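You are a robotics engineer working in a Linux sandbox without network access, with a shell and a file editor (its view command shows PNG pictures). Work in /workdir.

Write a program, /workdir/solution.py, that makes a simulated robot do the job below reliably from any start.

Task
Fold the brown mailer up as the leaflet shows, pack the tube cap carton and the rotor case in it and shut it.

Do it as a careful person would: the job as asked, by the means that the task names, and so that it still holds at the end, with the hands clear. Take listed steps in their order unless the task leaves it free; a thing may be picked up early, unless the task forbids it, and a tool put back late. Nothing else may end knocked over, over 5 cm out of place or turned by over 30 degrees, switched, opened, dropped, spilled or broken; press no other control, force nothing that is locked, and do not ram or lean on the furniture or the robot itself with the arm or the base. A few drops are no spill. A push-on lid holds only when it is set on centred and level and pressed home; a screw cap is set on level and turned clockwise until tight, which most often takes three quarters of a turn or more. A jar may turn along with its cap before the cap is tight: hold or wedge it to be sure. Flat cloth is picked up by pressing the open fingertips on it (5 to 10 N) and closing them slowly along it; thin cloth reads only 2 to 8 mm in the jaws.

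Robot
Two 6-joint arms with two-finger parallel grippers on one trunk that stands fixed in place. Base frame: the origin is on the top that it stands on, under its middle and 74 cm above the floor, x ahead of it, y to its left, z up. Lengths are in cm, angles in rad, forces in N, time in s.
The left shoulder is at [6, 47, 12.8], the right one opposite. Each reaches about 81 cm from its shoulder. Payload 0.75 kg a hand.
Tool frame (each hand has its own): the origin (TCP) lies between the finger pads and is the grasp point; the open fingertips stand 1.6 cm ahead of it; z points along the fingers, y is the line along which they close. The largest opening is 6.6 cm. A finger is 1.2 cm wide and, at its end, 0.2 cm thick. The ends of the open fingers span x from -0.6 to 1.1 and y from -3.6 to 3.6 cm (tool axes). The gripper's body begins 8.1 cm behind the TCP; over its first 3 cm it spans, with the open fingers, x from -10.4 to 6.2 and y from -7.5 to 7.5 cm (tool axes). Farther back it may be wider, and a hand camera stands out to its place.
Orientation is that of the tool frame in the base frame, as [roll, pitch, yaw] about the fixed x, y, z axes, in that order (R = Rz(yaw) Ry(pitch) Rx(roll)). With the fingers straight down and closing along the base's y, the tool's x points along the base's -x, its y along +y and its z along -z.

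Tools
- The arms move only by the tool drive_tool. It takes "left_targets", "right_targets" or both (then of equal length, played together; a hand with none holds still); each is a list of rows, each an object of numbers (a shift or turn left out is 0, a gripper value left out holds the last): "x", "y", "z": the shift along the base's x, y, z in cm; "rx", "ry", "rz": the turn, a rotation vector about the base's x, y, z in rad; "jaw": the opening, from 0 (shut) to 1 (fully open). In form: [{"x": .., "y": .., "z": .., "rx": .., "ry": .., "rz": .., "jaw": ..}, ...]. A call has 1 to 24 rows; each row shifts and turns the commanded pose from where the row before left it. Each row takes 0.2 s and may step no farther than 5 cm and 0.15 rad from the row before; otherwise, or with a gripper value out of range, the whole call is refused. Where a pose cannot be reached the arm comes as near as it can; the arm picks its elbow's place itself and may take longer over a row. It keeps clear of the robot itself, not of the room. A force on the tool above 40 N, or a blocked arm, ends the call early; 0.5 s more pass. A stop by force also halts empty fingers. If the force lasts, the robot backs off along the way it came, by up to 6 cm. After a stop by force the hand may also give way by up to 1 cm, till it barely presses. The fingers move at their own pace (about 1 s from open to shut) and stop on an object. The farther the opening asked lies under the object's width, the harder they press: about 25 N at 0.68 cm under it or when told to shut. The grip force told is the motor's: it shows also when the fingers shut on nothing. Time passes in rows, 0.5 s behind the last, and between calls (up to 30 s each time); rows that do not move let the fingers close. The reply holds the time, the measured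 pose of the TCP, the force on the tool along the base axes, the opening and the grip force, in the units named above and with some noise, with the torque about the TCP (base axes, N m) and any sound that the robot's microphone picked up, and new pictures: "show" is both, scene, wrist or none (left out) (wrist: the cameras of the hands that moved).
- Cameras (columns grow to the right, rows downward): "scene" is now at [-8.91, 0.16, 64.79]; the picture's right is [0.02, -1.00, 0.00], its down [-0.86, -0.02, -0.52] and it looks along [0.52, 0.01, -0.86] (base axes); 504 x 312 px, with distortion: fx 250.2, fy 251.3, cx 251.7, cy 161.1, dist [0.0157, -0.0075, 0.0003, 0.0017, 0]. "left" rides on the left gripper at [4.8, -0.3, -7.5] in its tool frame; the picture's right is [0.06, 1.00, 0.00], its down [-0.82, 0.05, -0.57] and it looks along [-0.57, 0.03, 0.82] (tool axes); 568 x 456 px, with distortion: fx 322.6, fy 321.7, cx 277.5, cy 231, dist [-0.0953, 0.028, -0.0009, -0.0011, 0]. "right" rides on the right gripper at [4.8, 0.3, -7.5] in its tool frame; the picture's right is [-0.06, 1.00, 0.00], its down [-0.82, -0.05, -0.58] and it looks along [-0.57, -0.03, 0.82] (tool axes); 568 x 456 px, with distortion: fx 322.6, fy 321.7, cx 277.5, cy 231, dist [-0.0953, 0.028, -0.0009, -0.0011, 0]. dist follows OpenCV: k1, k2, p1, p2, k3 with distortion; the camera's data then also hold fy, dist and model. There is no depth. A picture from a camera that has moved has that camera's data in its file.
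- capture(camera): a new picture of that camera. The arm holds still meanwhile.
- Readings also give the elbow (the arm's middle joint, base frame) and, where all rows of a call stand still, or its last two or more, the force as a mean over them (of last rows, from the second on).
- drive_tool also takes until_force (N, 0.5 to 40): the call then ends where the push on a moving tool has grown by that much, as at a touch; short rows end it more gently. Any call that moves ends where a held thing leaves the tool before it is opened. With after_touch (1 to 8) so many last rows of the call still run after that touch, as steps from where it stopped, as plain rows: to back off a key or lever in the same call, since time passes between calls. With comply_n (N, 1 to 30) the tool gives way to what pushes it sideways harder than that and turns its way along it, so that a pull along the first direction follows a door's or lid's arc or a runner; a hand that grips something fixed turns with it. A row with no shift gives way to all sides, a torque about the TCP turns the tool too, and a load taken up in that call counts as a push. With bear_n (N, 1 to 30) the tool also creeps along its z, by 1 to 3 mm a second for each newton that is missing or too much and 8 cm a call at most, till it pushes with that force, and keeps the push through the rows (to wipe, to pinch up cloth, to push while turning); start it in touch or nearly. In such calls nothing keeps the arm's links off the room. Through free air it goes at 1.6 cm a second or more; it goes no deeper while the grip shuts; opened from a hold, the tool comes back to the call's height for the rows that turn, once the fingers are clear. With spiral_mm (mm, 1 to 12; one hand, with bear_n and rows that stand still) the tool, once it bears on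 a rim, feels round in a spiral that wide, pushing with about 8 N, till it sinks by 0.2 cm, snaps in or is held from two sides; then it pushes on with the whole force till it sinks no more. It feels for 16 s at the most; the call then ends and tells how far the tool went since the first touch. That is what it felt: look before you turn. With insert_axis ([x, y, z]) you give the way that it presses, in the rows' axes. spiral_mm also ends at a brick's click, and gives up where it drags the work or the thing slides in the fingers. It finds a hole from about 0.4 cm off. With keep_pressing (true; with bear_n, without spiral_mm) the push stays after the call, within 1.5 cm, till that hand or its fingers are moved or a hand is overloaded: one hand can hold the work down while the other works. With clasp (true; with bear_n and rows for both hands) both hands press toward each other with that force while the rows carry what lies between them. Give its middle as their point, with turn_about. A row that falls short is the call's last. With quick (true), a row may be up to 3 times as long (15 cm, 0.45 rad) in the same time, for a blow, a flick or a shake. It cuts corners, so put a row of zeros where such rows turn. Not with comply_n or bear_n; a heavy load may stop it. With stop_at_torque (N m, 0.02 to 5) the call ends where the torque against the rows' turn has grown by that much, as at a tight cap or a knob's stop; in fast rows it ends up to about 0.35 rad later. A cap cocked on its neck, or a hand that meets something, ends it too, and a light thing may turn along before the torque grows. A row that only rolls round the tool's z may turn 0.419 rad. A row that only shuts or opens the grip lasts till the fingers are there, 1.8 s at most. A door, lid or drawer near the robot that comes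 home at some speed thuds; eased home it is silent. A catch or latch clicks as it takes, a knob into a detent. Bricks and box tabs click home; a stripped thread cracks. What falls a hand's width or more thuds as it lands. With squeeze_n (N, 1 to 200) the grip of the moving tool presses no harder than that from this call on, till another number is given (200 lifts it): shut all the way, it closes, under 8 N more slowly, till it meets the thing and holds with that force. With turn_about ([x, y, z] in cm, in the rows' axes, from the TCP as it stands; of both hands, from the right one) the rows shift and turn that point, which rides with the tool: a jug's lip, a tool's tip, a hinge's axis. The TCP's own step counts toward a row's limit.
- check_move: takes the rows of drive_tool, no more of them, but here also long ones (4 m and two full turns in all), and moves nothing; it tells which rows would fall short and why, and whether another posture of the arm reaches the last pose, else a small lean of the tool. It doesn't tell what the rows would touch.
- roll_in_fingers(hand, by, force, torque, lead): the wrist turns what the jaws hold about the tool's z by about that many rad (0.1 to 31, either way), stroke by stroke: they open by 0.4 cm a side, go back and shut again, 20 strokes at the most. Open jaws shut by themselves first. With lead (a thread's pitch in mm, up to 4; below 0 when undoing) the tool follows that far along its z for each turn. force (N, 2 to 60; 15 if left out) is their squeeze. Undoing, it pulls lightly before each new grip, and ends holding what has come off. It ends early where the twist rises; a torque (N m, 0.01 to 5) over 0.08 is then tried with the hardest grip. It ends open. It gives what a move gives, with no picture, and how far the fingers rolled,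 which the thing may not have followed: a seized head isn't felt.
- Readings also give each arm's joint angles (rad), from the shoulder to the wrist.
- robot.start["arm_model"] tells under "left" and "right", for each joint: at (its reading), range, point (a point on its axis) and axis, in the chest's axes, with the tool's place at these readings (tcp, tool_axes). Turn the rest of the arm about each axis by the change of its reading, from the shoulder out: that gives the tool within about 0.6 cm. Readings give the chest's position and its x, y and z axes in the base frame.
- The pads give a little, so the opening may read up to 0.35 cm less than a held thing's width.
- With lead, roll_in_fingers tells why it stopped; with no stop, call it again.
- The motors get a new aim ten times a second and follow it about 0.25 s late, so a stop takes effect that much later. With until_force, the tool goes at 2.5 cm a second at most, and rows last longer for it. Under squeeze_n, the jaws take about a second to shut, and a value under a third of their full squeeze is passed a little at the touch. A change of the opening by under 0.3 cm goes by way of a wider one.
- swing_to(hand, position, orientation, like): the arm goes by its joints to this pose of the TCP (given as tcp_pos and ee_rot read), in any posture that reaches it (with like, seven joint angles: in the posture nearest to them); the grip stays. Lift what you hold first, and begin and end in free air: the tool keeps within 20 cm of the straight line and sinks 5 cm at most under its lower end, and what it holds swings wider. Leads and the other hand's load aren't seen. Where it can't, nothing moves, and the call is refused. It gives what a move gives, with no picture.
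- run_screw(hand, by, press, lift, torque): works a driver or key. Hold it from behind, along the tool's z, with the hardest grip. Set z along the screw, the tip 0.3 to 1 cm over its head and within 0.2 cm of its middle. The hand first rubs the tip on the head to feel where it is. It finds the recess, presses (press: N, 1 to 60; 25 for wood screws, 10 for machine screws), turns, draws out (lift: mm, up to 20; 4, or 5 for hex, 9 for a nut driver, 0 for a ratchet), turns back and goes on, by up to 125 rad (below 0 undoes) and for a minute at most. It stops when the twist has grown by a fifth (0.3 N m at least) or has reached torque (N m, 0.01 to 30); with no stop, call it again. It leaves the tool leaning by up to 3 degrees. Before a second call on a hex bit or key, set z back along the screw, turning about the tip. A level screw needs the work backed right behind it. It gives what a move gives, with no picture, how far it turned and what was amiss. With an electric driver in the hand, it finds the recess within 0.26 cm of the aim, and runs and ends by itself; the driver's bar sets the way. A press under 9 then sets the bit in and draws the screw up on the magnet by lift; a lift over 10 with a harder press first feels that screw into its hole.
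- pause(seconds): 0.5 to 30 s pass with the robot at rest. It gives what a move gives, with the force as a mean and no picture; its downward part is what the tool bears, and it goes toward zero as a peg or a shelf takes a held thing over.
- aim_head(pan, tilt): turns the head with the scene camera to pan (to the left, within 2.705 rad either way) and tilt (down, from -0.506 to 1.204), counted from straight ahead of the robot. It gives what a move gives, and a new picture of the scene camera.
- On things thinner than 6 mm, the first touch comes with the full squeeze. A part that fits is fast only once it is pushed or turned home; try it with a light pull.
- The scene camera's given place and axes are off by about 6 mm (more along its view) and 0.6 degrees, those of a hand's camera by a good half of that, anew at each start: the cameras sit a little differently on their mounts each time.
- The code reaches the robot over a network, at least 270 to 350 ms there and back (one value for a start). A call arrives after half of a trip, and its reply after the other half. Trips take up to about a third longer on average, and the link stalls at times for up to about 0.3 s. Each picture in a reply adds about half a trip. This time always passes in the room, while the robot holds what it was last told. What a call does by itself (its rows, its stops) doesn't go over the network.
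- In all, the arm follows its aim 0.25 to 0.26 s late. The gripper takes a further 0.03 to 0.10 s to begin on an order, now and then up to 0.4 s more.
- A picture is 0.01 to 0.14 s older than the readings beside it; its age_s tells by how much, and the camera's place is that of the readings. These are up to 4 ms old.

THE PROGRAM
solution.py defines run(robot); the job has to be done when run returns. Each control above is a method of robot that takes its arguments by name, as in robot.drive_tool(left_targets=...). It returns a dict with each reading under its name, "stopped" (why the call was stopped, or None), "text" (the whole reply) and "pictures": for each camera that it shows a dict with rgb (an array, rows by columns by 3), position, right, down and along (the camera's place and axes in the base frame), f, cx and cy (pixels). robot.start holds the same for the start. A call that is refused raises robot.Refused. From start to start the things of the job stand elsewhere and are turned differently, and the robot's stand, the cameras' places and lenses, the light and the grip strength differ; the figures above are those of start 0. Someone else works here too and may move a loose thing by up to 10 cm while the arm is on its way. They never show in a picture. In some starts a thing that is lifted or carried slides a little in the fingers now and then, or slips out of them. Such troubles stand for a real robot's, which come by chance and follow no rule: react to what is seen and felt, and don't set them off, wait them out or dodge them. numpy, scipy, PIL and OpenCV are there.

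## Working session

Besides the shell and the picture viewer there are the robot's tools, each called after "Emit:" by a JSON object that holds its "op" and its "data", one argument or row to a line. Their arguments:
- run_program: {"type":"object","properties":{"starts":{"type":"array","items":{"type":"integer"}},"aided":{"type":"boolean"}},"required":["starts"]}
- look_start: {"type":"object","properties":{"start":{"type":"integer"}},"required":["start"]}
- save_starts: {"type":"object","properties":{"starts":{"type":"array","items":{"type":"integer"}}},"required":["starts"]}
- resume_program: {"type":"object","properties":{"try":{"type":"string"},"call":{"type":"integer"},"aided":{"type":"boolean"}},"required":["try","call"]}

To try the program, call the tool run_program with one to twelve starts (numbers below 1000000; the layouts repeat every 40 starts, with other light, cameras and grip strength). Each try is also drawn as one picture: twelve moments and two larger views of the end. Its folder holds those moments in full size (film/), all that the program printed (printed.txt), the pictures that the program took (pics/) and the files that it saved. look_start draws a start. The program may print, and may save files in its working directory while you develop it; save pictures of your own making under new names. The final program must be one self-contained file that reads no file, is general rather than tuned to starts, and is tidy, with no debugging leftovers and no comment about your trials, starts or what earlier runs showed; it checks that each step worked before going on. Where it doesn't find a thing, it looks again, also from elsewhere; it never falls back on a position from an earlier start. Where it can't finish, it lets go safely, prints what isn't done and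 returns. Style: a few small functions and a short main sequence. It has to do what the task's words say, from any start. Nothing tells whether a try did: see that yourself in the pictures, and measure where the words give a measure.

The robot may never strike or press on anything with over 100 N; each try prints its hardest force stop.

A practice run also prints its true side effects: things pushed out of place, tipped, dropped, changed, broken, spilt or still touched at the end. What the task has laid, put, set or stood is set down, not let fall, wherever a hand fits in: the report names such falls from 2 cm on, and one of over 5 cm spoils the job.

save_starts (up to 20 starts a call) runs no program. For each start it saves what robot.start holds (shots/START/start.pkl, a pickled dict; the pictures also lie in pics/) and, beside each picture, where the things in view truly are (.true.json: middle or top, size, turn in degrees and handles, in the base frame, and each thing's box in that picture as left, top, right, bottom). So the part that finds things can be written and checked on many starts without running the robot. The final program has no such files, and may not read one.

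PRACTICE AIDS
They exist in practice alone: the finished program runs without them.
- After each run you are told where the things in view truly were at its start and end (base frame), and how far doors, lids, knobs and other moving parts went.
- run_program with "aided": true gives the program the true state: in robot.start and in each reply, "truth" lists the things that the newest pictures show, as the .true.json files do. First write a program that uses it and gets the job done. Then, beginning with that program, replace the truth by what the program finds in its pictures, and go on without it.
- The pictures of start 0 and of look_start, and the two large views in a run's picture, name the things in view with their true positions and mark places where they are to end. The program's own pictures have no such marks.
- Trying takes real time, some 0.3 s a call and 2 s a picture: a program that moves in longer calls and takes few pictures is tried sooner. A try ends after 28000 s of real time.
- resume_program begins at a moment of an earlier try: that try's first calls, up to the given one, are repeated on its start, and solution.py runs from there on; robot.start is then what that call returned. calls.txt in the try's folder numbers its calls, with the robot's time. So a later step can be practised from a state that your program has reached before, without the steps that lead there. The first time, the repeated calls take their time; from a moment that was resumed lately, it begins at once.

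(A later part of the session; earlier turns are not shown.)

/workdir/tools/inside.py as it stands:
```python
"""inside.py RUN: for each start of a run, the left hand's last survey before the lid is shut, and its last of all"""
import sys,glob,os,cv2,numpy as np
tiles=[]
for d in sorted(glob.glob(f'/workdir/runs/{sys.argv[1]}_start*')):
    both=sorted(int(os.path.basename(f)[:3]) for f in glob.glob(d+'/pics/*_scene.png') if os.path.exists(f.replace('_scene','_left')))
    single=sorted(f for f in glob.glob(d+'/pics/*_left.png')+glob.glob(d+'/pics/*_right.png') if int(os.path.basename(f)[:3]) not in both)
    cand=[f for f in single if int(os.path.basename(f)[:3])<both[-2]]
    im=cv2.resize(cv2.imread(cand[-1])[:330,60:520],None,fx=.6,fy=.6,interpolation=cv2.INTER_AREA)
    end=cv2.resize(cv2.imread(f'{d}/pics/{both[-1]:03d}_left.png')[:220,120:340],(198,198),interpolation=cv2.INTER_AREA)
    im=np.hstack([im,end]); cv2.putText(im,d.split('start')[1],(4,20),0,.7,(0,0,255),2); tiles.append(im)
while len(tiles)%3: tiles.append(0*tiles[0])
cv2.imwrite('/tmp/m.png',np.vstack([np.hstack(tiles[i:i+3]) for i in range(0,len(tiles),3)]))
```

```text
truly, at the start (base frame, cm): brown mailer middle [18.0, 8.4, 0.2], turned 81.0 degrees; tube cap carton middle [23.3, 39.1, 0.9], turned -87.0 degrees; brown mailer inside top [17.6, 8.5, 0.3], turned 81.0 degrees; rotor case middle [16.6, -29.6, 0.9], turned -93.0 degrees; brown mailer left front ear middle [24.3, -2.9, 0.2], turned to -0.0 degrees (shut 90.0, open 0.0); brown mailer front wall middle [26.0, 7.2, 0.2], turned to 0.0 degrees (shut 90.0, open 0.0); brown mailer left outer wall middle [16.3, -2.8, 0.2], turned to -0.0 degrees (shut 90.0, open 0.0); brown mailer left wall top middle [15.8, -6.0, 0.2], turned to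 -0.0 degrees (shut 90.0, open 0.0); brown mailer left inner wall middle [15.3, -9.2, 0.2], turned to -0.0 degrees (shut 90.0, open 0.0); brown mailer right front ear middle [27.4, 17.4, 0.2], turned to -0.0 degrees (shut 90.0, open 0.0); brown mailer left back ear middle [8.6, -0.5, 0.2], turned to 0.0 degrees (shut 90.0, open 0.0); brown mailer back wall middle [10.0, 9.6, 0.2], turned to -0.0 degrees (shut 90.0, open 0.0); brown mailer right outer wall middle [19.7, 19.6, 0.2], turned to -0.0 degrees (shut 90.0, open 0.0); brown mailer right wall top middle [20.2, 22.8, 0.2], turned to -0.0 degrees (shut 90.0, open 0.0); brown mailer right back ear middle [11.6, 19.7, 0.2], turned to 0.0 degrees (shut 90.0, open 0.0); brown mailer right inner wall middle [20.6, 26.0, 0.2], turned to -0.0 degrees (shut 90.0, open 0.0)
truly, at the end (base frame, cm): brown mailer left wall top middle [24.3, -8.9, 6.0], turned to 93.4 degrees (shut 90.0, open 0.0); brown mailer right wall top middle [26.2, 7.1, 6.0], turned to 95.0 degrees (shut 90.0, open 0.0); brown mailer left outer wall middle [24.3, -9.2, 3.1], turned to 89.5 degrees (shut 90.0, open 0.0); brown mailer left lid wing middle [24.3, -8.0, 3.7], turned to 89.7 degrees (shut 90.0, open 0.0); brown mailer left inner wall middle [24.4, -8.5, 3.1], turned to 85.9 degrees (shut 90.0, open 0.0); brown mailer right outer wall middle [26.3, 7.4, 3.1], turned to 89.6 degrees (shut 90.0, open 0.0); brown mailer right lid wing middle [26.0, 6.3, 3.7], turned to 90.3 degrees (shut 90.0, open 0.0); brown mailer right inner wall middle [26.2, 6.7, 3.1], turned to 84.3 degrees (shut 90.0, open 0.0); brown mailer lid middle [25.2, -0.9, 5.8], turned to 91.2 degrees (shut 90.0, open 0.0); brown mailer front wall middle [30.4, -1.5,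 3.1], turned to 89.2 degrees (shut 90.0, open 0.0); brown mailer tuck flap middle [30.1, -1.5, 3.0], turned to 88.4 degrees (shut 90.0, open 0.0); brown mailer back wall middle [20.2, -0.3, 3.1], turned to 91.2 degrees (shut 90.0, open 0.0)
truly, parts that move: brown mailer left front ear turns from 90 (shut) to 0 (open) degrees: -0 at the start, -0.6 to 145.8 on the way, 89.4 at the end; brown mailer front wall turns from 90 (shut) to 0 (open) degrees: 0 at the start, 0 to 124.6 on the way, 89.2 at the end; brown mailer left outer wall turns from 90 (shut) to 0 (open) degrees: -0 at the start, -1.5 to 90.4 on the way, 89.5 at the end; brown mailer left wall top turns from 90 (shut) to 0 (open) degrees: -0 at the start, -1.7 to 98.4 on the way, 93.4 at the end; brown mailer left inner wall turns from 90 (shut) to 0 (open) degrees: -0 at the start, -0 to 109.6 on the way, 85.9 at the end; brown mailer right front ear turns from 90 (shut) to 0 (open) degrees: -0 at the start, -0.9 to 143.9 on the way, 89.5 at the end; brown mailer left back ear turns from 90 (shut) to 0 (open) degrees: 0 at the start, -5.3 to 146 on the way, 89.5 at the end; brown mailer back wall turns from 90 (shut) to 0 (open) degrees: -0 at the start, -0.1 to 91.6 on the way, 91.2 at the end
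The mailer is folded, packed and shut.

start 186: the program ran to its end; ended at 980 s after 321 calls; force stops 0; side effects: none; picture: runs/101_start186/film.png
truly, at the start (base frame, cm): brown mailer middle [17.0, -3.3, 0.2], turned 85.0 degrees; tube cap carton middle [4.2, 29.7, 0.9], turned -124.0 degrees; brown mailer inside top [16.6, -3.3, 0.3], turned 85.0 degrees; rotor case middle [19.9, -29.7, 0.9], turned -41.0 degrees; brown mailer right front ear middle [25.8, 6.2, 0.2], turned to -0.0 degrees (shut 90.0, open 0.0); brown mailer left front ear middle [24.0, -14.2, 0.2], turned to -0.0 degrees (shut 90.0, open 0.0); brown mailer right wall top middle [18.3, 11.2, 0.2], turned to -0.0 degrees (shut 90.0, open 0.0); brown mailer right inner wall middle [18.6, 14.4, 0.2], turned to -0.0 degrees (shut 90.0, open 0.0); brown mailer right outer wall middle [18.0, 8.0, 0.2], turned to -0.0 degrees (shut 90.0, open 0.0); brown mailer front wall middle [25.0, -4.0, 0.2], turned to 0.0 degrees (shut 90.0, open 0.0); brown mailer left inner wall middle [15.4, -21.0, 0.2], turned to -0.0 degrees (shut 90.0, open 0.0); brown mailer left wall top middle [15.7, -17.8, 0.2], turned to -0.0 degrees (shut 90.0, open 0.0); brown mailer left outer wall middle [16.0, -14.5, 0.2], turned to -0.0 degrees (shut 90.0, open 0.0); brown mailer right back ear middle [10.0, 7.6, 0.2], turned to 0.0 degrees (shut 90.0, open 0.0); brown mailer back wall middle [8.9, -2.6, 0.2], turned to -0.0 degrees (shut 90.0, open 0.0); brown mailer left back ear middle [8.1, -12.8, 0.2], turned to 0.0 degrees (shut 90.0, open 0.0)
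truly, at the end (base frame, cm): brown mailer left wall top middle [25.8, -8.0, 6.1], turned to 87.0 degrees (shut 90.0, open 0.0); brown mailer right wall top middle [26.6, 8.0, 6.0], turned to 94.7 degrees (shut 90.0, open 0.0); brown mailer right outer wall middle [26.7, 8.4, 3.1], turned to 89.6 degrees (shut 90.0, open 0.0); brown mailer left outer wall middle [25.8, -8.3, 3.1], turned to 89.5 degrees (shut 90.0, open 0.0); brown mailer right lid wing middle [26.5, 7.2, 3.7], turned to 89.3 degrees (shut 90.0, open 0.0); brown mailer left lid wing middle [25.8, -7.1, 3.7], turned to 91.7 degrees (shut 90.0, open 0.0); brown mailer left inner wall middle [25.9, -7.6, 3.2], turned to 92.3 degrees (shut 90.0, open 0.0); brown mailer right inner wall middle [26.6, 7.6, 3.1], turned to 84.6 degrees (shut 90.0, open 0.0); brown mailer lid middle [26.2, 0.0, 5.8], turned to 91.4 degrees (shut 90.0, open 0.0); brown mailer front wall middle [31.4, -0.2, 3.1], turned to 89.2 degrees (shut 90.0, open 0.0); brown mailer tuck flap middle [31.1, -0.2, 3.0], turned to 88.2 degrees (shut 90.0, open 0.0); brown mailer back wall middle [21.2, 0.3, 3.1], turned to 91.2 degrees (shut 90.0, open 0.0)
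truly, parts that move: brown mailer right front ear turns from 90 (shut) to 0 (open) degrees: -0 at the start, -0.7 to 145 on the way, 89.8 at the end; brown mailer left front ear turns from 90 (shut) to 0 (open) degrees: -0 at the start, -1.3 to 143.8 on the way, 89.4 at the end; brown mailer right wall top turns from 90 (shut) to 0 (open) degrees: -0 at the start, -2.1 to 99.3 on the way, 94.7 at the end; brown mailer right inner wall turns from 90 (shut) to 0 (open) degrees: -0 at the start, -0 to 102.2 on the way, 84.6 at the end; brown mailer right outer wall turns from 90 (shut) to 0 (open) degrees: -0 at the start, -0.2 to 90.5 on the way, 89.6 at the end; brown mailer front wall turns from 90 (shut) to 0 (open) degrees: 0 at the start, 0 to 124.4 on the way, 89.2 at the end; brown mailer left inner wall turns from 90 (shut) to 0 (open) degrees: -0 at the start, -0 to 109.5 on the way, 92.3 at the end; brown mailer left wall top turns from 90 (shut) to 0 (open) degrees: -0 at the start, -2.3 to 97.9 on the way, 87 at the end
The mailer is folded, packed and shut.

start 153: the program ran to its end; ended at 1094 s after 350 calls; force stops 0; side effects: none; picture: runs/101_start153/film.png
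truly, at the start (base frame, cm): brown mailer middle [17.8, 8.0, 0.2], turned 74.0 degrees; tube cap carton middle [8.4, 31.9, 0.9], turned 166.0 degrees; brown mailer inside top [17.4, 8.2, 0.3], turned 74.0 degrees; rotor case middle [18.4, -26.0, 0.9], turned 176.0 degrees; brown mailer front wall middle [25.5, 5.8, 0.2], turned to 0.0 degrees (shut 90.0, open 0.0); brown mailer left front ear middle [22.6, -4.0, 0.2], turned to -0.0 degrees (shut 90.0, open 0.0); brown mailer left outer wall middle [14.7, -2.8, 0.2], turned to -0.0 degrees (shut 90.0, open 0.0); brown mailer right front ear middle [28.2, 15.7, 0.2], turned to -0.0 degrees (shut 90.0, open 0.0); brown mailer left wall top middle [13.8, -6.0, 0.2], turned to -0.0 degrees (shut 90.0, open 0.0); brown mailer left inner wall middle [12.9, -9.1, 0.2], turned to -0.0 degrees (shut 90.0, open 0.0); brown mailer right outer wall middle [20.9, 18.9, 0.2], turned to -0.0 degrees (shut 90.0, open 0.0); brown mailer back wall middle [10.0, 10.3, 0.2], turned to -0.0 degrees (shut 90.0, open 0.0); brown mailer left back ear middle [7.3, 0.4, 0.2], turned to 0.0 degrees (shut 90.0, open 0.0); brown mailer right wall top middle [21.8, 22.1, 0.2], turned to -0.0 degrees (shut 90.0, open 0.0); brown mailer right back ear middle [12.9, 20.1, 0.2], turned to 0.0 degrees (shut 90.0, open 0.0); brown mailer right inner wall middle [22.6, 25.2, 0.2], turned to -0.0 degrees (shut 90.0, open 0.0)
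truly, at the end (base frame, cm): brown mailer right wall top middle [27.2, 8.5, 6.0], turned to 95.0 degrees (shut 90.0, open 0.0); brown mailer left wall top middle [26.8, -7.5, 6.0], turned to 91.5 degrees (shut 90.0, open 0.0); brown mailer right outer wall middle [27.2, 8.9, 3.1], turned to 89.5 degrees (shut 90.0, open 0.0); brown mailer right lid wing middle [27.0, 7.7, 3.7], turned to 91.9 degrees (shut 90.0, open 0.0); brown mailer right inner wall middle [27.2, 8.2, 3.1], turned to 84.3 degrees (shut 90.0, open 0.0); brown mailer left outer wall middle [26.8, -7.8, 3.1], turned to 89.5 degrees (shut 90.0, open 0.0); brown mailer left lid wing middle [26.7, -6.7, 3.7], turned to 89.8 degrees (shut 90.0, open 0.0); brown mailer left inner wall middle [26.8, -7.1, 3.2], turned to 87.8 degrees (shut 90.0, open 0.0); brown mailer lid middle [26.9, 0.5, 5.8], turned to 91.4 degrees (shut 90.0, open 0.0); brown mailer front wall middle [32.2, 0.4, 3.1], turned to 89.2 degrees (shut 90.0, open 0.0); brown mailer back wall middle [21.9, 0.7, 3.1], turned to 91.2 degrees (shut 90.0, open 0.0)
truly, parts that move: brown mailer front wall turns from 90 (shut) to 0 (open) degrees: 0 at the start, 0 to 121.8 on the way, 89.2 at the end; brown mailer left front ear turns from 90 (shut) to 0 (open) degrees: -0 at the start, -0 to 146.8 on the way, 89.4 at the end; brown mailer left outer wall turns from 90 (shut) to 0 (open) degrees: -0 at the start, -0.2 to 90.4 on the way, 89.5 at the end; brown mailer right front ear turns from 90 (shut) to 0 (open) degrees: -0 at the start, -1.6 to 145.6 on the way, 89.5 at the end; brown mailer left wall top turns from 90 (shut) to 0 (open) degrees: -0 at the start, -1.7 to 97.3 on the way, 91.5 at the end; brown mailer left inner wall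 turns from 90 (shut) to 0 (open) degrees: -0 at the start, -0 to 109.4 on the way, 87.8 at the end; brown mailer right outer wall turns from 90 (shut) to 0 (open) degrees: -0 at the start, -0.2 to 90.4 on the way, 89.5 at the end; brown mailer back wall turns from 90 (shut) to 0 (open) degrees: -0 at the start, -0.1 to 91.3 on the way, 91.2 at the end
crease_front_wall (right): it did not take.
The mailer is folded, packed and shut.

start 154: the program ran to its end; ended at 973 s after 319 calls; force stops 0; side effects: none; picture: runs/101_start154/film.png
truly, at the start (base frame, cm): brown mailer middle [18.2, 4.6, 0.2], turned 109.0 degrees; tube cap carton middle [26.4, 34.4, 0.9], turned -163.0 degrees; brown mailer inside top [17.9, 4.5, 0.3], turned 109.0 degrees; rotor case middle [12.7, -32.2, 0.9], turned -144.0 degrees; brown mailer left front ear middle [29.1, -2.5, 0.2], turned to -0.0 degrees (shut 90.0, open 0.0); brown mailer left wall top middle [23.0, -9.2, 0.2], turned to -0.0 degrees (shut 90.0, open 0.0); brown mailer left inner wall middle [24.0, -12.2, 0.2], turned to -0.0 degrees (shut 90.0, open 0.0); brown mailer left outer wall middle [21.9, -6.1, 0.2], turned to -0.0 degrees (shut 90.0, open 0.0); brown mailer front wall middle [25.9, 7.2, 0.2], turned to 0.0 degrees (shut 90.0, open 0.0); brown mailer left back ear middle [14.0, -7.6, 0.2], turned to 0.0 degrees (shut 90.0, open 0.0); brown mailer right front ear middle [22.5, 16.9, 0.2], turned to -0.0 degrees (shut 90.0, open 0.0); brown mailer right outer wall middle [14.6, 15.3, 0.2], turned to -0.0 degrees (shut 90.0, open 0.0); brown mailer back wall middle [10.6, 2.0, 0.2], turned to -0.0 degrees (shut 90.0, open 0.0); brown mailer right wall top middle [13.5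, 18.4, 0.2], turned to -0.0 degrees (shut 90.0, open 0.0); brown mailer right inner wall middle [12.5, 21.5, 0.2], turned to -0.0 degrees (shut 90.0, open 0.0); brown mailer left lid wing middle [6.1, -9.4, 0.2], turned to 0.0 degrees (shut 90.0, open 0.0)
truly, at the end (base frame, cm): brown mailer left wall top middle [25.7, -7.9, 6.1], turned to 83.4 degrees (shut 90.0, open 0.0); brown mailer right wall top middle [26.1, 8.1, 6.0], turned to 95.0 degrees (shut 90.0, open 0.0); brown mailer left outer wall middle [25.7, -8.2, 3.1], turned to 89.6 degrees (shut 90.0, open 0.0); brown mailer left lid wing middle [25.6, -7.1, 3.7], turned to 89.7 degrees (shut 90.0, open 0.0); brown mailer left inner wall middle [25.7, -7.5, 3.3], turned to 95.9 degrees (shut 90.0, open 0.0); brown mailer right outer wall middle [26.1, 8.5, 3.1], turned to 89.5 degrees (shut 90.0, open 0.0); brown mailer right lid wing middle [26.0, 7.3, 3.7], turned to 89.8 degrees (shut 90.0, open 0.0); brown mailer right inner wall middle [26.1, 7.8, 3.1], turned to 84.3 degrees (shut 90.0, open 0.0); brown mailer lid middle [25.9, 0.1, 5.8], turned to 91.4 degrees (shut 90.0, open 0.0); brown mailer front wall middle [31.1, 0.0, 3.1], turned to 89.1 degrees (shut 90.0, open 0.0); brown mailer tuck flap middle [30.8, 0.0, 3.0], turned to 88.2 degrees (shut 90.0, open 0.0); brown mailer back wall middle [20.8, 0.3, 3.1], turned to 91.3 degrees (shut 90.0, open 0.0)
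truly, parts that move: brown mailer left front ear turns from 90 (shut) to 0 (open) degrees: -0 at the start, -0.2 to 143.4 on the way, 89.4 at the end; brown mailer left wall top turns from 90 (shut) to 0 (open) degrees: -0 at the start, -0.9 to 97.5 on the way, 83.4 at the end; brown mailer left inner wall turns from 90 (shut) to 0 (open) degrees: -0 at the start, -0 to 110.8 on the way, 95.9 at the end; brown mailer left outer wall turns from 90 (shut) to 0 (open) degrees: -0 at the start, -1.3 to 90.5 on the way, 89.6 at the end; brown mailer front wall turns from 90 (shut) to 0 (open) degrees: 0 at the start, 0 to 123.5 on the way, 89.1 at the end; brown mailer left back ear turns from 90 (shut) to 0 (open) degrees: 0 at the start, -4.9 to 144 on the way, 89.5 at the end; brown mailer right front ear turns from 90 (shut) to 0 (open) degrees: -0 at the start, -0.3 to 145.6 on the way, 89.5 at the end; brown mailer right outer wall turns from 90 (shut) to 0 (open) degrees: -0 at the start, -0.2 to 90.4 on the way, 89.5 at the end
The mailer is folded, packed and shut.

start 157: the program ran to its end; ended at 944 s after 309 calls; force stops 0; side effects: none; picture: runs/101_start157/film.png
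truly, at the start (base frame, cm): brown mailer middle [22.7, 2.4, 0.2], turned 95.0 degrees; tube cap carton middle [18.8, 30.3, 0.9], turned 23.0 degrees; brown mailer inside top [22.3, 2.3, 0.3], turned 95.0 degrees; rotor case middle [18.2, -29.6, 0.9], turned 30.0 degrees; brown mailer left front ear middle [31.6, -7.1, 0.2], turned to -0.0 degrees (shut 90.0, open 0.0); brown mailer right front ear middle [29.7, 13.3, 0.2], turned to -0.0 degrees (shut 90.0, open 0.0); brown mailer left wall top middle [24.0, -12.1, 0.2], turned to -0.0 degrees (shut 90.0, open 0.0); brown mailer left inner wall middle [24.3, -15.3, 0.2], turned to -0.0 degrees (shut 90.0, open 0.0); brown mailer left outer wall middle [23.7, -8.9, 0.2], turned to -0.0 degrees (shut 90.0, open 0.0); brown mailer front wall middle [30.7, 3.1, 0.2], turned to 0.0 degrees (shut 90.0, open 0.0); brown mailer right wall top middle [21.4, 16.9, 0.2], turned to -0.0 degrees (shut 90.0, open 0.0); brown mailer right outer wall middle [21.7, 13.6, 0.2], turned to -0.0 degrees (shut 90.0, open 0.0); brown mailer right inner wall middle [21.1, 20.1, 0.2], turned to -0.0 degrees (shut 90.0, open 0.0); brown mailer left back ear middle [15.7, -8.6, 0.2], turned to 0.0 degrees (shut 90.0, open 0.0); brown mailer back wall middle [14.6, 1.6, 0.2], turned to -0.0 degrees (shut 90.0, open 0.0); brown mailer right back ear middle [13.8, 11.8, 0.2], turned to 0.0 degrees (shut 90.0, open 0.0)
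truly, at the end (base frame, cm): brown mailer left wall top middle [25.3, -8.7, 6.1], turned to 88.7 degrees (shut 90.0, open 0.0); brown mailer right wall top middle [26.2, 7.3, 6.0], turned to 94.4 degrees (shut 90.0, open 0.0); brown mailer left outer wall middle [25.3, -9.0, 3.1], turned to 89.5 degrees (shut 90.0, open 0.0); brown mailer left lid wing middle [25.2, -7.8, 3.7], turned to 91.7 degrees (shut 90.0, open 0.0); brown mailer left inner wall middle [25.3, -8.3, 3.2], turned to 90.6 degrees (shut 90.0, open 0.0); brown mailer right outer wall middle [26.2, 7.6, 3.1], turned to 89.6 degrees (shut 90.0, open 0.0); brown mailer right lid wing middle [26.0, 6.5, 3.7], turned to 91.2 degrees (shut 90.0, open 0.0); brown mailer right inner wall middle [26.2, 6.9, 3.1], turned to 84.9 degrees (shut 90.0, open 0.0); brown mailer lid middle [25.7, -0.7, 5.8], turned to 91.3 degrees (shut 90.0, open 0.0); brown mailer front wall middle [30.9, -1.0, 3.1], turned to 89.1 degrees (shut 90.0, open 0.0); brown mailer tuck flap middle [30.6, -1.0, 3.0], turned to 88.3 degrees (shut 90.0, open 0.0); brown mailer back wall middle [20.7, -0.4, 3.1], turned to 91.3 degrees (shut 90.0, open 0.0)
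truly, parts that move: brown mailer left front ear turns from 90 (shut) to 0 (open) degrees: -0 at the start, -0.5 to 145 on the way, 89.4 at the end; brown mailer right front ear turns from 90 (shut) to 0 (open) degrees: -0 at the start, -1.8 to 145.2 on the way, 89.6 at the end; brown mailer left wall top turns from 90 (shut) to 0 (open) degrees: -0 at the start, -1.7 to 95.3 on the way, 88.7 at the end; brown mailer left inner wall turns from 90 (shut) to 0 (open) degrees: -0 at the start, -0 to 99.4 on the way, 90.6 at the end; brown mailer left outer wall turns from 90 (shut) to 0 (open) degrees: -0 at the start, -0.2 to 90.5 on the way, 89.5 at the end; brown mailer front wall turns from 90 (shut) to 0 (open) degrees: 0 at the start, 0 to 123.7 on the way, 89.1 at the end; brown mailer right wall top turns from 90 (shut) to 0 (open) degrees: -0 at the start, -1.4 to 99.2 on the way, 94.4 at the end; brown mailer right outer wall turns from 90 (shut) to 0 (open) degrees: -0 at the start, -0.2 to 90.6 on the way, 89.6 at the end
The mailer is folded, packed and shut.

start 158: the program ran to its end; ended at 1068 s after 345 calls; force stops 1, the hardest at 40 N; side effects: none; picture: runs/101_start158/film.png
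truly, at the start (base frame, cm): brown mailer middle [15.1, -7.2, 0.2], turned 108.0 degrees; tube cap carton middle [22.7, 28.2, 0.9], turned -54.0 degrees; brown mailer inside top [14.7, -7.3, 0.3], turned 108.0 degrees; rotor case middle [24.5, -39.2, 0.9], turned -66.0 degrees; brown mailer front wall middle [22.8, -4.7, 0.2], turned to 0.0 degrees (shut 90.0, open 0.0); brown mailer right front ear middle [19.5, 5.0, 0.2], turned to -0.0 degrees (shut 90.0, open 0.0); brown mailer left front ear middle [25.8, -14.5, 0.2], turned to -0.0 degrees (shut 90.0, open 0.0); brown mailer right outer wall middle [11.6, 3.6, 0.2], turned to -0.0 degrees (shut 90.0, open 0.0); brown mailer right wall top middle [10.6, 6.7, 0.2], turned to -0.0 degrees (shut 90.0, open 0.0); brown mailer right inner wall middle [9.6, 9.8, 0.2], turned to -0.0 degrees (shut 90.0, open 0.0); brown mailer left outer wall middle [18.6, -17.9, 0.2], turned to -0.0 degrees (shut 90.0, open 0.0); brown mailer back wall middle [7.4, -9.7, 0.2], turned to -0.0 degrees (shut 90.0, open 0.0); brown mailer left wall top middle [19.6, -21.1, 0.2], turned to -0.0 degrees (shut 90.0, open 0.0); brown mailer right back ear middle [4.4, 0.1, 0.2], turned to 0.0 degrees (shut 90.0, open 0.0); brown mailer left inner wall middle [20.6, -24.1, 0.2], turned to -0.0 degrees (shut 90.0, open 0.0); brown mailer left back ear middle [10.7, -19.4, 0.2], turned to 0.0 degrees (shut 90.0, open 0.0)
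truly, at the end (base frame, cm): brown mailer left wall top middle [25.4, -8.4, 6.1], turned to 88.6 degrees (shut 90.0, open 0.0); brown mailer right wall top middle [26.2, 7.6, 6.0], turned to 95.0 degrees (shut 90.0, open 0.0); brown mailer left outer wall middle [25.4, -8.7, 3.1], turned to 89.5 degrees (shut 90.0, open 0.0); brown mailer left lid wing middle [25.3, -7.5, 3.7], turned to 91.9 degrees (shut 90.0, open 0.0); brown mailer left inner wall middle [25.4, -8.0, 3.2], turned to 90.7 degrees (shut 90.0, open 0.0); brown mailer right outer wall middle [26.2, 8.0, 3.1], turned to 89.5 degrees (shut 90.0, open 0.0); brown mailer right lid wing middle [26.0, 6.8, 3.7], turned to 91.6 degrees (shut 90.0, open 0.0); brown mailer right inner wall middle [26.2, 7.3, 3.1], turned to 84.3 degrees (shut 90.0, open 0.0); brown mailer lid middle [25.8, -0.4, 5.8], turned to 91.5 degrees (shut 90.0, open 0.0); brown mailer front wall middle [31.0, -0.6, 3.1], turned to 89.3 degrees (shut 90.0, open 0.0); brown mailer tuck flap middle [30.7, -0.6, 3.0], turned to 88.1 degrees (shut 90.0, open 0.0); brown mailer back wall middle [20.7, -0.1, 3.1], turned to 91.1 degrees (shut 90.0, open 0.0)
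truly, parts that move: brown mailer front wall turns from 90 (shut) to 0 (open) degrees: 0 at the start, 0 to 120.7 on the way, 89.3 at the end; brown mailer right front ear turns from 90 (shut) to 0 (open) degrees: -0 at the start, -0.7 to 146.4 on the way, 89.5 at the end; brown mailer left front ear turns from 90 (shut) to 0 (open) degrees: -0 at the start, -0.6 to 146.3 on the way, 89.4 at the end; brown mailer right outer wall turns from 90 (shut) to 0 (open) degrees: -0 at the start, -0.2 to 90.4 on the way, 89.5 at the end; brown mailer right wall top turns from 90 (shut) to 0 (open) degrees: -0 at the start, -1.6 to 98.4 on the way, 95 at the end; brown mailer right inner wall turns from 90 (shut) to 0 (open) degrees: -0 at the start, -0 to 102.5 on the way, 84.3 at the end; brown mailer left outer wall turns from 90 (shut) to 0 (open) degrees: -0 at the start, -0.4 to 90.4 on the way, 89.5 at the end; brown mailer back wall turns from 90 (shut) to 0 (open) degrees: -0 at the start, -0.1 to 91.1 on the way, 91.1 at the end
crease_wing (left): stopped in row 3 (right hand): the force on the tool passed its limit at 40 N (the readings are from after the stop); the commanded pose is now the measured one.
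The mailer is folded, packed and shut.

start 159: the program ran to its end; ended at 1090 s after 354 calls; force stops 0; side effects: none; picture: runs/101_start159/film.png
truly, at the start (base frame, cm): brown mailer middle [16.6, -3.5, 0.2], turned 121.0 degrees; tube cap carton middle [19.4, 28.0, 0.9], turned 27.0 degrees; brown mailer inside top [16.3, -3.7, 0.3], turned 121.0 degrees; rotor case middle [15.0, -29.4, 0.9], turned -67.0 degrees; brown mailer front wall middle [23.5, 0.7, 0.2], turned to 0.0 degrees (shut 90.0, open 0.0); brown mailer left inner wall middle [25.9, -18.7, 0.2], turned to -0.0 degrees (shut 90.0, open 0.0); brown mailer right front ear middle [18.1, 9.4, 0.2], turned to -0.0 degrees (shut 90.0, open 0.0); brown mailer left wall top middle [24.2, -16.0, 0.2], turned to -0.0 degrees (shut 90.0, open 0.0); brown mailer left front ear middle [28.8, -8.1, 0.2], turned to -0.0 degrees (shut 90.0, open 0.0); brown mailer left outer wall middle [22.5, -13.2, 0.2], turned to -0.0 degrees (shut 90.0, open 0.0); brown mailer right outer wall middle [10.8, 6.1, 0.2], turned to -0.0 degrees (shut 90.0, open 0.0); brown mailer right wall top middle [9.1, 9.0, 0.2], turned to -0.0 degrees (shut 90.0, open 0.0); brown mailer left back ear middle [15.2, -16.4, 0.2], turned to 0.0 degrees (shut 90.0, open 0.0); brown mailer right inner wall middle [7.4, 11.7, 0.2], turned to -0.0 degrees (shut 90.0, open 0.0); brown mailer back wall middle [9.7, -7.7, 0.2], turned to -0.0 degrees (shut 90.0, open 0.0); brown mailer right back ear middle [4.5, 1.1, 0.2], turned to 0.0 degrees (shut 90.0, open 0.0)
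truly, at the end (base frame, cm): brown mailer left wall top middle [24.8, -8.5, 6.1], turned to 82.4 degrees (shut 90.0, open 0.0); brown mailer right wall top middle [25.6, 7.6, 6.0], turned to 94.6 degrees (shut 90.0, open 0.0); brown mailer left outer wall middle [24.8, -8.8, 3.1], turned to 89.6 degrees (shut 90.0, open 0.0); brown mailer right outer wall middle [25.7, 7.9, 3.1], turned to 89.6 degrees (shut 90.0, open 0.0); brown mailer left inner wall middle [24.8, -8.1, 3.3], turned to 96.9 degrees (shut 90.0, open 0.0); brown mailer left lid wing middle [24.7, -7.6, 3.7], turned to 91.3 degrees (shut 90.0, open 0.0); brown mailer right lid wing middle [25.5, 6.7, 3.7], turned to 91.6 degrees (shut 90.0, open 0.0); brown mailer right inner wall middle [25.6, 7.2, 3.1], turned to 84.7 degrees (shut 90.0, open 0.0); brown mailer lid middle [25.2, -0.5, 5.8], turned to 91.7 degrees (shut 90.0, open 0.0); brown mailer front wall middle [30.4, -0.7, 3.1], turned to 89.6 degrees (shut 90.0, open 0.0); brown mailer tuck flap middle [30.1, -0.7, 3.0], turned to 87.8 degrees (shut 90.0, open 0.0); brown mailer back wall middle [20.1, -0.2, 3.1], turned to 90.9 degrees (shut 90.0, open 0.0)
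truly, parts that move: brown mailer front wall turns from 90 (shut) to 0 (open) degrees: 0 at the start, 0 to 120.7 on the way, 89.6 at the end; brown mailer left inner wall turns from 90 (shut) to 0 (open) degrees: -0 at the start, -0 to 112.3 on the way, 96.9 at the end; brown mailer right front ear turns from 90 (shut) to 0 (open) degrees: -0 at the start, -0 to 144.3 on the way, 89.6 at the end; brown mailer left wall top turns from 90 (shut) to 0 (open) degrees: -0 at the start, -1.1 to 98 on the way, 82.4 at the end; brown mailer left front ear turns from 90 (shut) to 0 (open) degrees: -0 at the start, -0 to 143.6 on the way, 89.4 at the end; brown mailer left outer wall turns from 90 (shut) to 0 (open) degrees: -0 at the start, -0.5 to 90.4 on the way, 89.6 at the end; brown mailer right outer wall turns from 90 (shut) to 0 (open) degrees: -0 at the start, -0.2 to 90.4 on the way, 89.6 at the end; brown mailer right wall top turns from 90 (shut) to 0 (open) degrees: -0 at the start, -1.3 to 98 on the way, 94.6 at the end
crease_front_wall (right): it did not take.
The mailer is folded, packed and shut.

start 175: the program ran to its end; ended at 1098 s after 357 calls; force stops 0; side effects: none; picture: runs/101_start175/film.png
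truly, at the start (base frame, cm): brown mailer middle [13.2, -3.3, 0.2], turned -97.0 degrees; tube cap carton middle [31.1, -34.8, 0.9], turned -127.0 degrees; brown mailer inside top [13.6, -3.3, 0.3], turned -97.0 degrees; rotor case middle [15.2, 27.9, 0.9], turned -37.0 degrees; brown mailer left lid wing middle [30.2, 4.0, 0.2], turned to 0.0 degrees (shut 90.0, open 0.0); mailer leaflet middle [51.1, 1.3, 13.3], turned -92.0 degrees; brown mailer right lid wing middle [28.0, -14.5, 0.2], turned to 0.0 degrees (shut 90.0, open 0.0); brown mailer left back ear middle [22.3, 5.9, 0.2], turned to 0.0 degrees (shut 90.0, open 0.0); brown mailer tuck flap middle [36.6, -6.2, 0.2], turned to -0.0 degrees (shut 90.0, open 0.0); brown mailer lid middle [29.1, -5.3, 0.2], turned to -0.0 degrees (shut 90.0, open 0.0); brown mailer right back ear middle [19.8, -14.4, 0.2], turned to 0.0 degrees (shut 90.0, open 0.0); brown mailer back wall middle [21.2, -4.3, 0.2], turned to -0.0 degrees (shut 90.0, open 0.0); brown mailer left wall top middle [14.9, 11.2, 0.2], turned to -0.0 degrees (shut 90.0, open 0.0); brown mailer left inner wall middle [15.3, 14.4, 0.2], turned to -0.0 degrees (shut 90.0, open 0.0); brown mailer left outer wall middle [14.5, 7.9, 0.2], turned to -0.0 degrees (shut 90.0, open 0.0); brown mailer right wall top middle [11.4, -17.8, 0.2], turned to -0.0 degrees (shut 90.0, open 0.0)
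truly, at the end (base frame, cm): brown mailer left wall top middle [25.6, -8.2, 6.0], turned to 93.4 degrees (shut 90.0, open 0.0); brown mailer right wall top middle [25.9, 7.8, 6.0], turned to 95.0 degrees (shut 90.0, open 0.0); brown mailer left outer wall middle [25.6, -8.5, 3.1], turned to 89.5 degrees (shut 90.0, open 0.0); brown mailer right outer wall middle [25.9, 8.2, 3.1], turned to 89.5 degrees (shut 90.0, open 0.0); brown mailer left lid wing middle [25.5, -7.4, 3.7], turned to 89.0 degrees (shut 90.0, open 0.0); brown mailer left inner wall middle [25.6, -7.8, 3.1], turned to 85.9 degrees (shut 90.0, open 0.0); brown mailer right lid wing middle [25.7, 7.0, 3.7], turned to 89.4 degrees (shut 90.0, open 0.0); brown mailer right inner wall middle [25.9, 7.5, 3.1], turned to 84.3 degrees (shut 90.0, open 0.0); brown mailer lid middle [25.7, -0.2, 5.8], turned to 91.4 degrees (shut 90.0, open 0.0); brown mailer front wall middle [30.9, -0.3, 3.1], turned to 89.1 degrees (shut 90.0, open 0.0); brown mailer tuck flap middle [30.6, -0.3, 3.0], turned to 88.2 degrees (shut 90.0, open 0.0); brown mailer back wall middle [20.6, -0.1, 3.1], turned to 91.3 degrees (shut 90.0, open 0.0); mailer leaflet middle [51.3, 1.4, 13.3], turned -91.0 degrees
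truly, parts that move: brown mailer left lid wing turns from 90 (shut) to 0 (open) degrees: 0 at the start, -2.9 to 172 on the way, 89 at the end; brown mailer right lid wing turns from 90 (shut) to 0 (open) degrees: 0 at the start, -0.8 to 170.8 on the way, 89.4 at the end; brown mailer left back ear turns from 90 (shut) to 0 (open) degrees: 0 at the start, -4.2 to 147.8 on the way, 89.5 at the end; brown mailer tuck flap turns from 90 (shut) to 0 (open) degrees: -0 at the start, -0.1 to 111.3 on the way, 88.2 at the end; brown mailer lid turns from 90 (shut) to 0 (open) degrees: -0 at the start, -32.8 to 91.4 on the way, 91.4 at the end; brown mailer right back ear turns from 90 (shut) to 0 (open) degrees: 0 at the start, -3.4 to 146.2 on the way, 89.5 at the end; brown mailer back wall turns from 90 (shut) to 0 (open) degrees: -0 at the start, -0.1 to 91.3 on the way, 91.3 at the end; brown mailer left wall top turns from 90 (shut) to 0 (open) degrees: -0 at the start, -2.8 to 95.2 on the way, 93.4 at the end
The mailer is folded, packed and shut.

start 174: the program ran to its end; ended at 1162 s after 383 calls; force stops 0; side effects: none; picture: runs/101_start174/film.png
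truly, at the start (base frame, cm): brown mailer middle [23.1, 2.1, 0.2], turned 123.0 degrees; tube cap carton middle [24.4, 36.1, 0.9], turned 9.0 degrees; brown mailer inside top [22.7, 1.9, 0.3], turned 123.0 degrees; rotor case middle [5.0, -33.6, 0.9], turned 49.0 degrees; brown mailer left wall top middle [31.0, -10.2, 0.2], turned to -0.0 degrees (shut 90.0, open 0.0); brown mailer left inner wall middle [32.7, -12.9, 0.2], turned to -0.0 degrees (shut 90.0, open 0.0); brown mailer left outer wall middle [29.2, -7.4, 0.2], turned to -0.0 degrees (shut 90.0, open 0.0); brown mailer left front ear middle [35.3, -2.2, 0.2], turned to -0.0 degrees (shut 90.0, open 0.0); brown mailer left back ear middle [21.9, -10.8, 0.2], turned to 0.0 degrees (shut 90.0, open 0.0); brown mailer front wall middle [29.8, 6.5, 0.2], turned to 0.0 degrees (shut 90.0, open 0.0); brown mailer right front ear middle [24.2, 15.0, 0.2], turned to -0.0 degrees (shut 90.0, open 0.0); brown mailer back wall middle [16.2, -2.3, 0.2], turned to -0.0 degrees (shut 90.0, open 0.0); brown mailer left lid wing middle [14.6, -14.5, 0.2], turned to 0.0 degrees (shut 90.0, open 0.0); brown mailer right outer wall middle [16.9, 11.6, 0.2], turned to -0.0 degrees (shut 90.0, open 0.0); brown mailer right wall top middle [15.2, 14.3, 0.2], turned to -0.0 degrees (shut 90.0, open 0.0); brown mailer lid middle [9.6, -6.6, 0.2], turned to -0.0 degrees (shut 90.0, open 0.0)
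truly, at the end (base frame, cm): brown mailer left wall top middle [24.7, -8.2, 6.0], turned to 93.3 degrees (shut 90.0, open 0.0); brown mailer right wall top middle [25.0, 7.8, 6.0], turned to 95.0 degrees (shut 90.0, open 0.0); brown mailer left outer wall middle [24.7, -8.5, 3.1], turned to 89.5 degrees (shut 90.0, open 0.0); brown mailer left lid wing middle [24.6, -7.3, 3.7], turned to 91.2 degrees (shut 90.0, open 0.0); brown mailer left inner wall middle [24.7, -7.8, 3.1], turned to 86.0 degrees (shut 90.0, open 0.0); brown mailer right outer wall middle [25.0, 8.2, 3.1], turned to 89.5 degrees (shut 90.0, open 0.0); brown mailer right lid wing middle [24.8, 7.0, 3.7], turned to 91.7 degrees (shut 90.0, open 0.0); brown mailer right inner wall middle [25.0, 7.5, 3.1], turned to 84.3 degrees (shut 90.0, open 0.0); brown mailer lid middle [24.8, -0.2, 5.8], turned to 91.4 degrees (shut 90.0, open 0.0); brown mailer front wall middle [30.0, -0.3, 3.1], turned to 89.1 degrees (shut 90.0, open 0.0); brown mailer tuck flap middle [29.7, -0.3, 3.0], turned to 88.2 degrees (shut 90.0, open 0.0); brown mailer back wall middle [19.7, -0.1, 3.1], turned to 91.2 degrees (shut 90.0, open 0.0)
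truly, parts that move: brown mailer left wall top turns from 90 (shut) to 0 (open) degrees: -0 at the start, -1.5 to 95.3 on the way, 93.3 at the end; brown mailer left inner wall turns from 90 (shut) to 0 (open) degrees: -0 at the start, -0 to 109.3 on the way, 86 at the end; brown mailer left outer wall turns from 90 (shut) to 0 (open) degrees: -0 at the start, -3.1 to 90.4 on the way, 89.5 at the end; brown mailer left front ear turns from 90 (shut) to 0 (open) degrees: -0 at the start, -1 to 144.8 on the way, 89.4 at the end; brown mailer left back ear turns from 90 (shut) to 0 (open) degrees: 0 at the start, -3.8 to 145.6 on the way, 89.5 at the end; brown mailer front wall turns from 90 (shut) to 0 (open) degrees: 0 at the start, 0 to 123.8 on the way, 89.1 at the end; brown mailer right front ear turns from 90 (shut) to 0 (open) degrees: -0 at the start, -4.3 to 139.5 on the way, 89.4 at the end; brown mailer back wall turns from 90 (shut) to 0 (open) degrees: -0 at the start, -0.1 to 91.3 on the way, 91.2 at the end
crease_front_wall (right): it did not take.
pack (carton): the left hand missed its grip.
The mailer is folded, packed and shut.
```

```bash
cd /workdir; python3 tools/inside.py 101
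```

```text
(no output)
```

View /tmp/m.png

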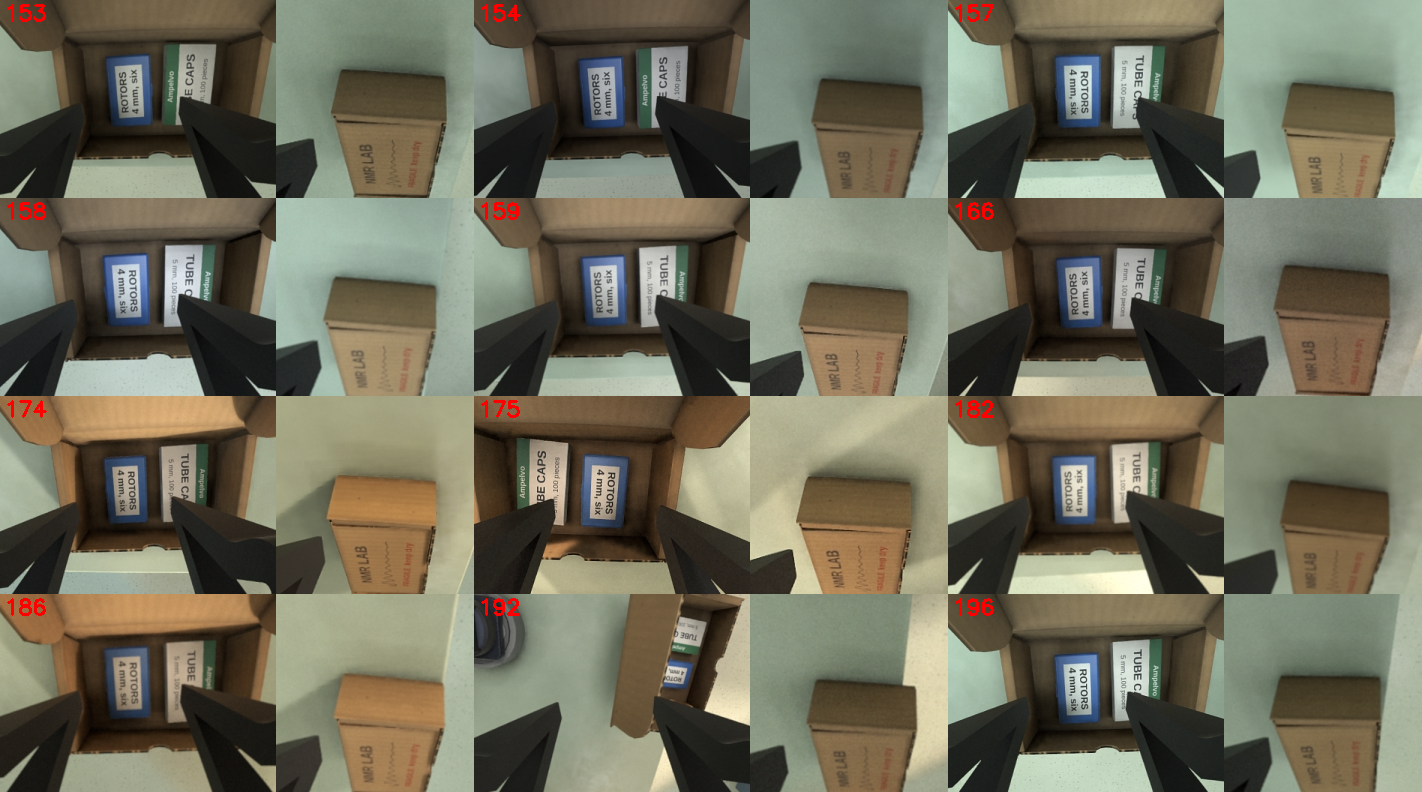

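View /workdir/runs/101_start192/film.png

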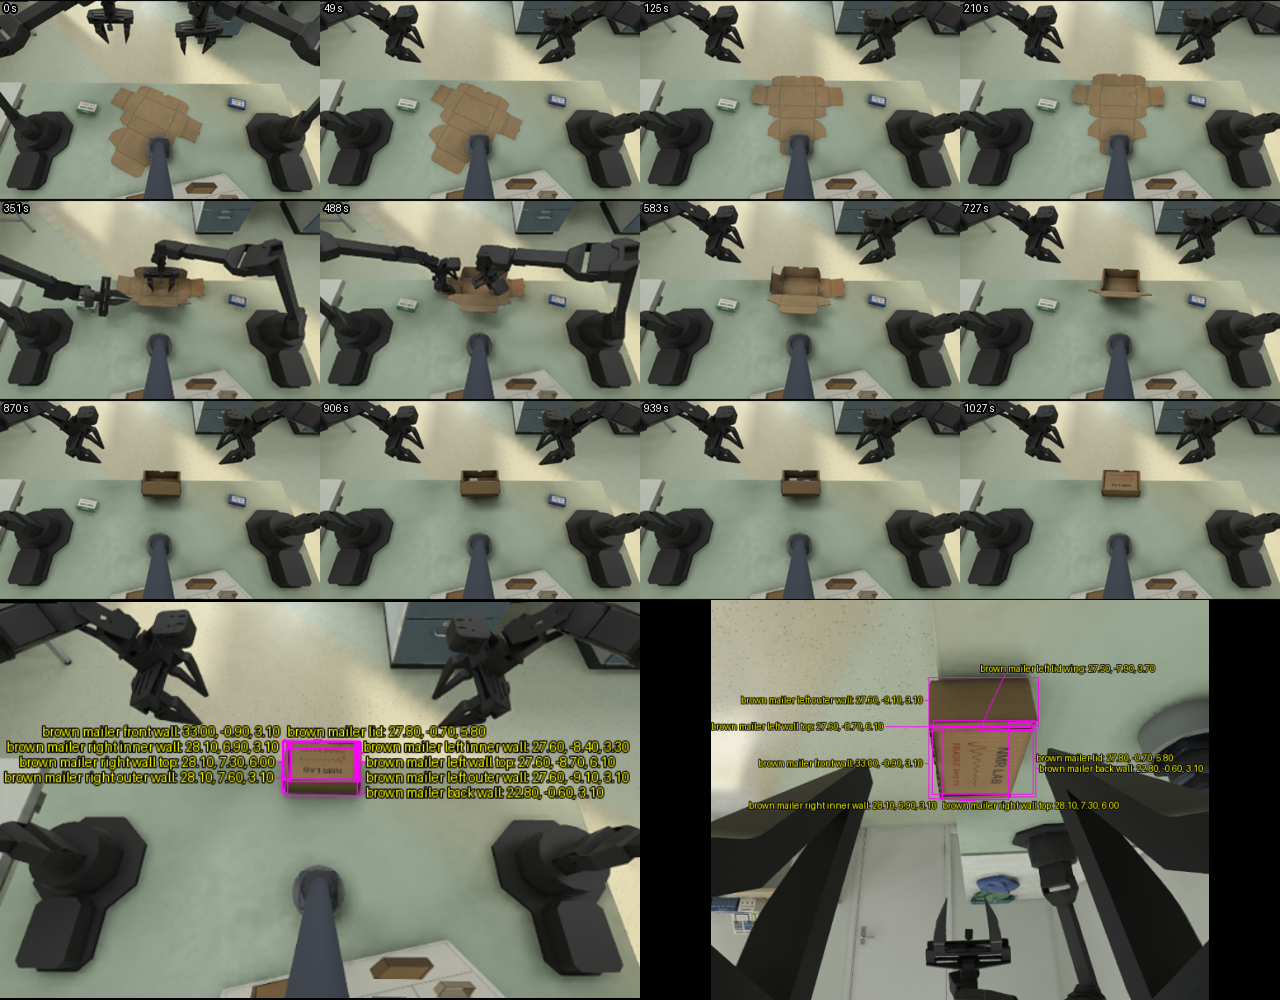

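```bash
cd /workdir; cmp solution.py runs/101_start174/solution.py && cmp solution.py runs/098_start125/solution.py && echo "identical to the tested file"; grep -n -E "^(import|from) " solution.py; grep -n -E "open\(|pickle|truth|imwrite|\.save\(|TODO|debug" solution.py; grep -n "print(" solution.py | cut -c1-130; awk 'length>120' solution.py | wc -l; cat runs/098_*/printed.txt runs/101_*/printed.txt | cut -c1-90 | sort | uniq -c | sort -rn; grep -L -E "did not take|missed|stopped" runs/098_*/printed.txt runs/101_*/printed.txt | wc -l
```

```text
identical to the tested file
6:import re
7:from typing import NamedTuple
9:import cv2
10:import numpy as np
11:from numpy.linalg import norm
12:from scipy.ndimage import uniform_filter1d
13:from scipy.spatial.transform import Rotation
1482:            print(f'The {hand} hand could not draw back: {trouble}.')
1503:        print(f'{step.__name__} ({subject}): {complaint or "it did not take"}.')
1514:        print('The mailer is folded, packed and shut.')
1517:        print(f'Stopped: {trouble}. Not done:', ', '.join(f'{step.__name__} ({what})' for step, what, _ in remaining))
0
     24 The mailer is folded, packed and shut.
      9 crease_front_wall (right): it did not take.
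      2 pack (carton): the left hand missed its grip.
      1 shut_lid (right): it did not take.
      1 pack (case): the right hand missed its grip.
      1 crease_wing (left): stopped in row 3 (right hand): the force on the tool passed its limit 
      1 crease_inner_wall (right): it did not take.
      1 crease_inner_wall (left): stopped in row 3 (right hand): the force on the tool passed its 
13
```

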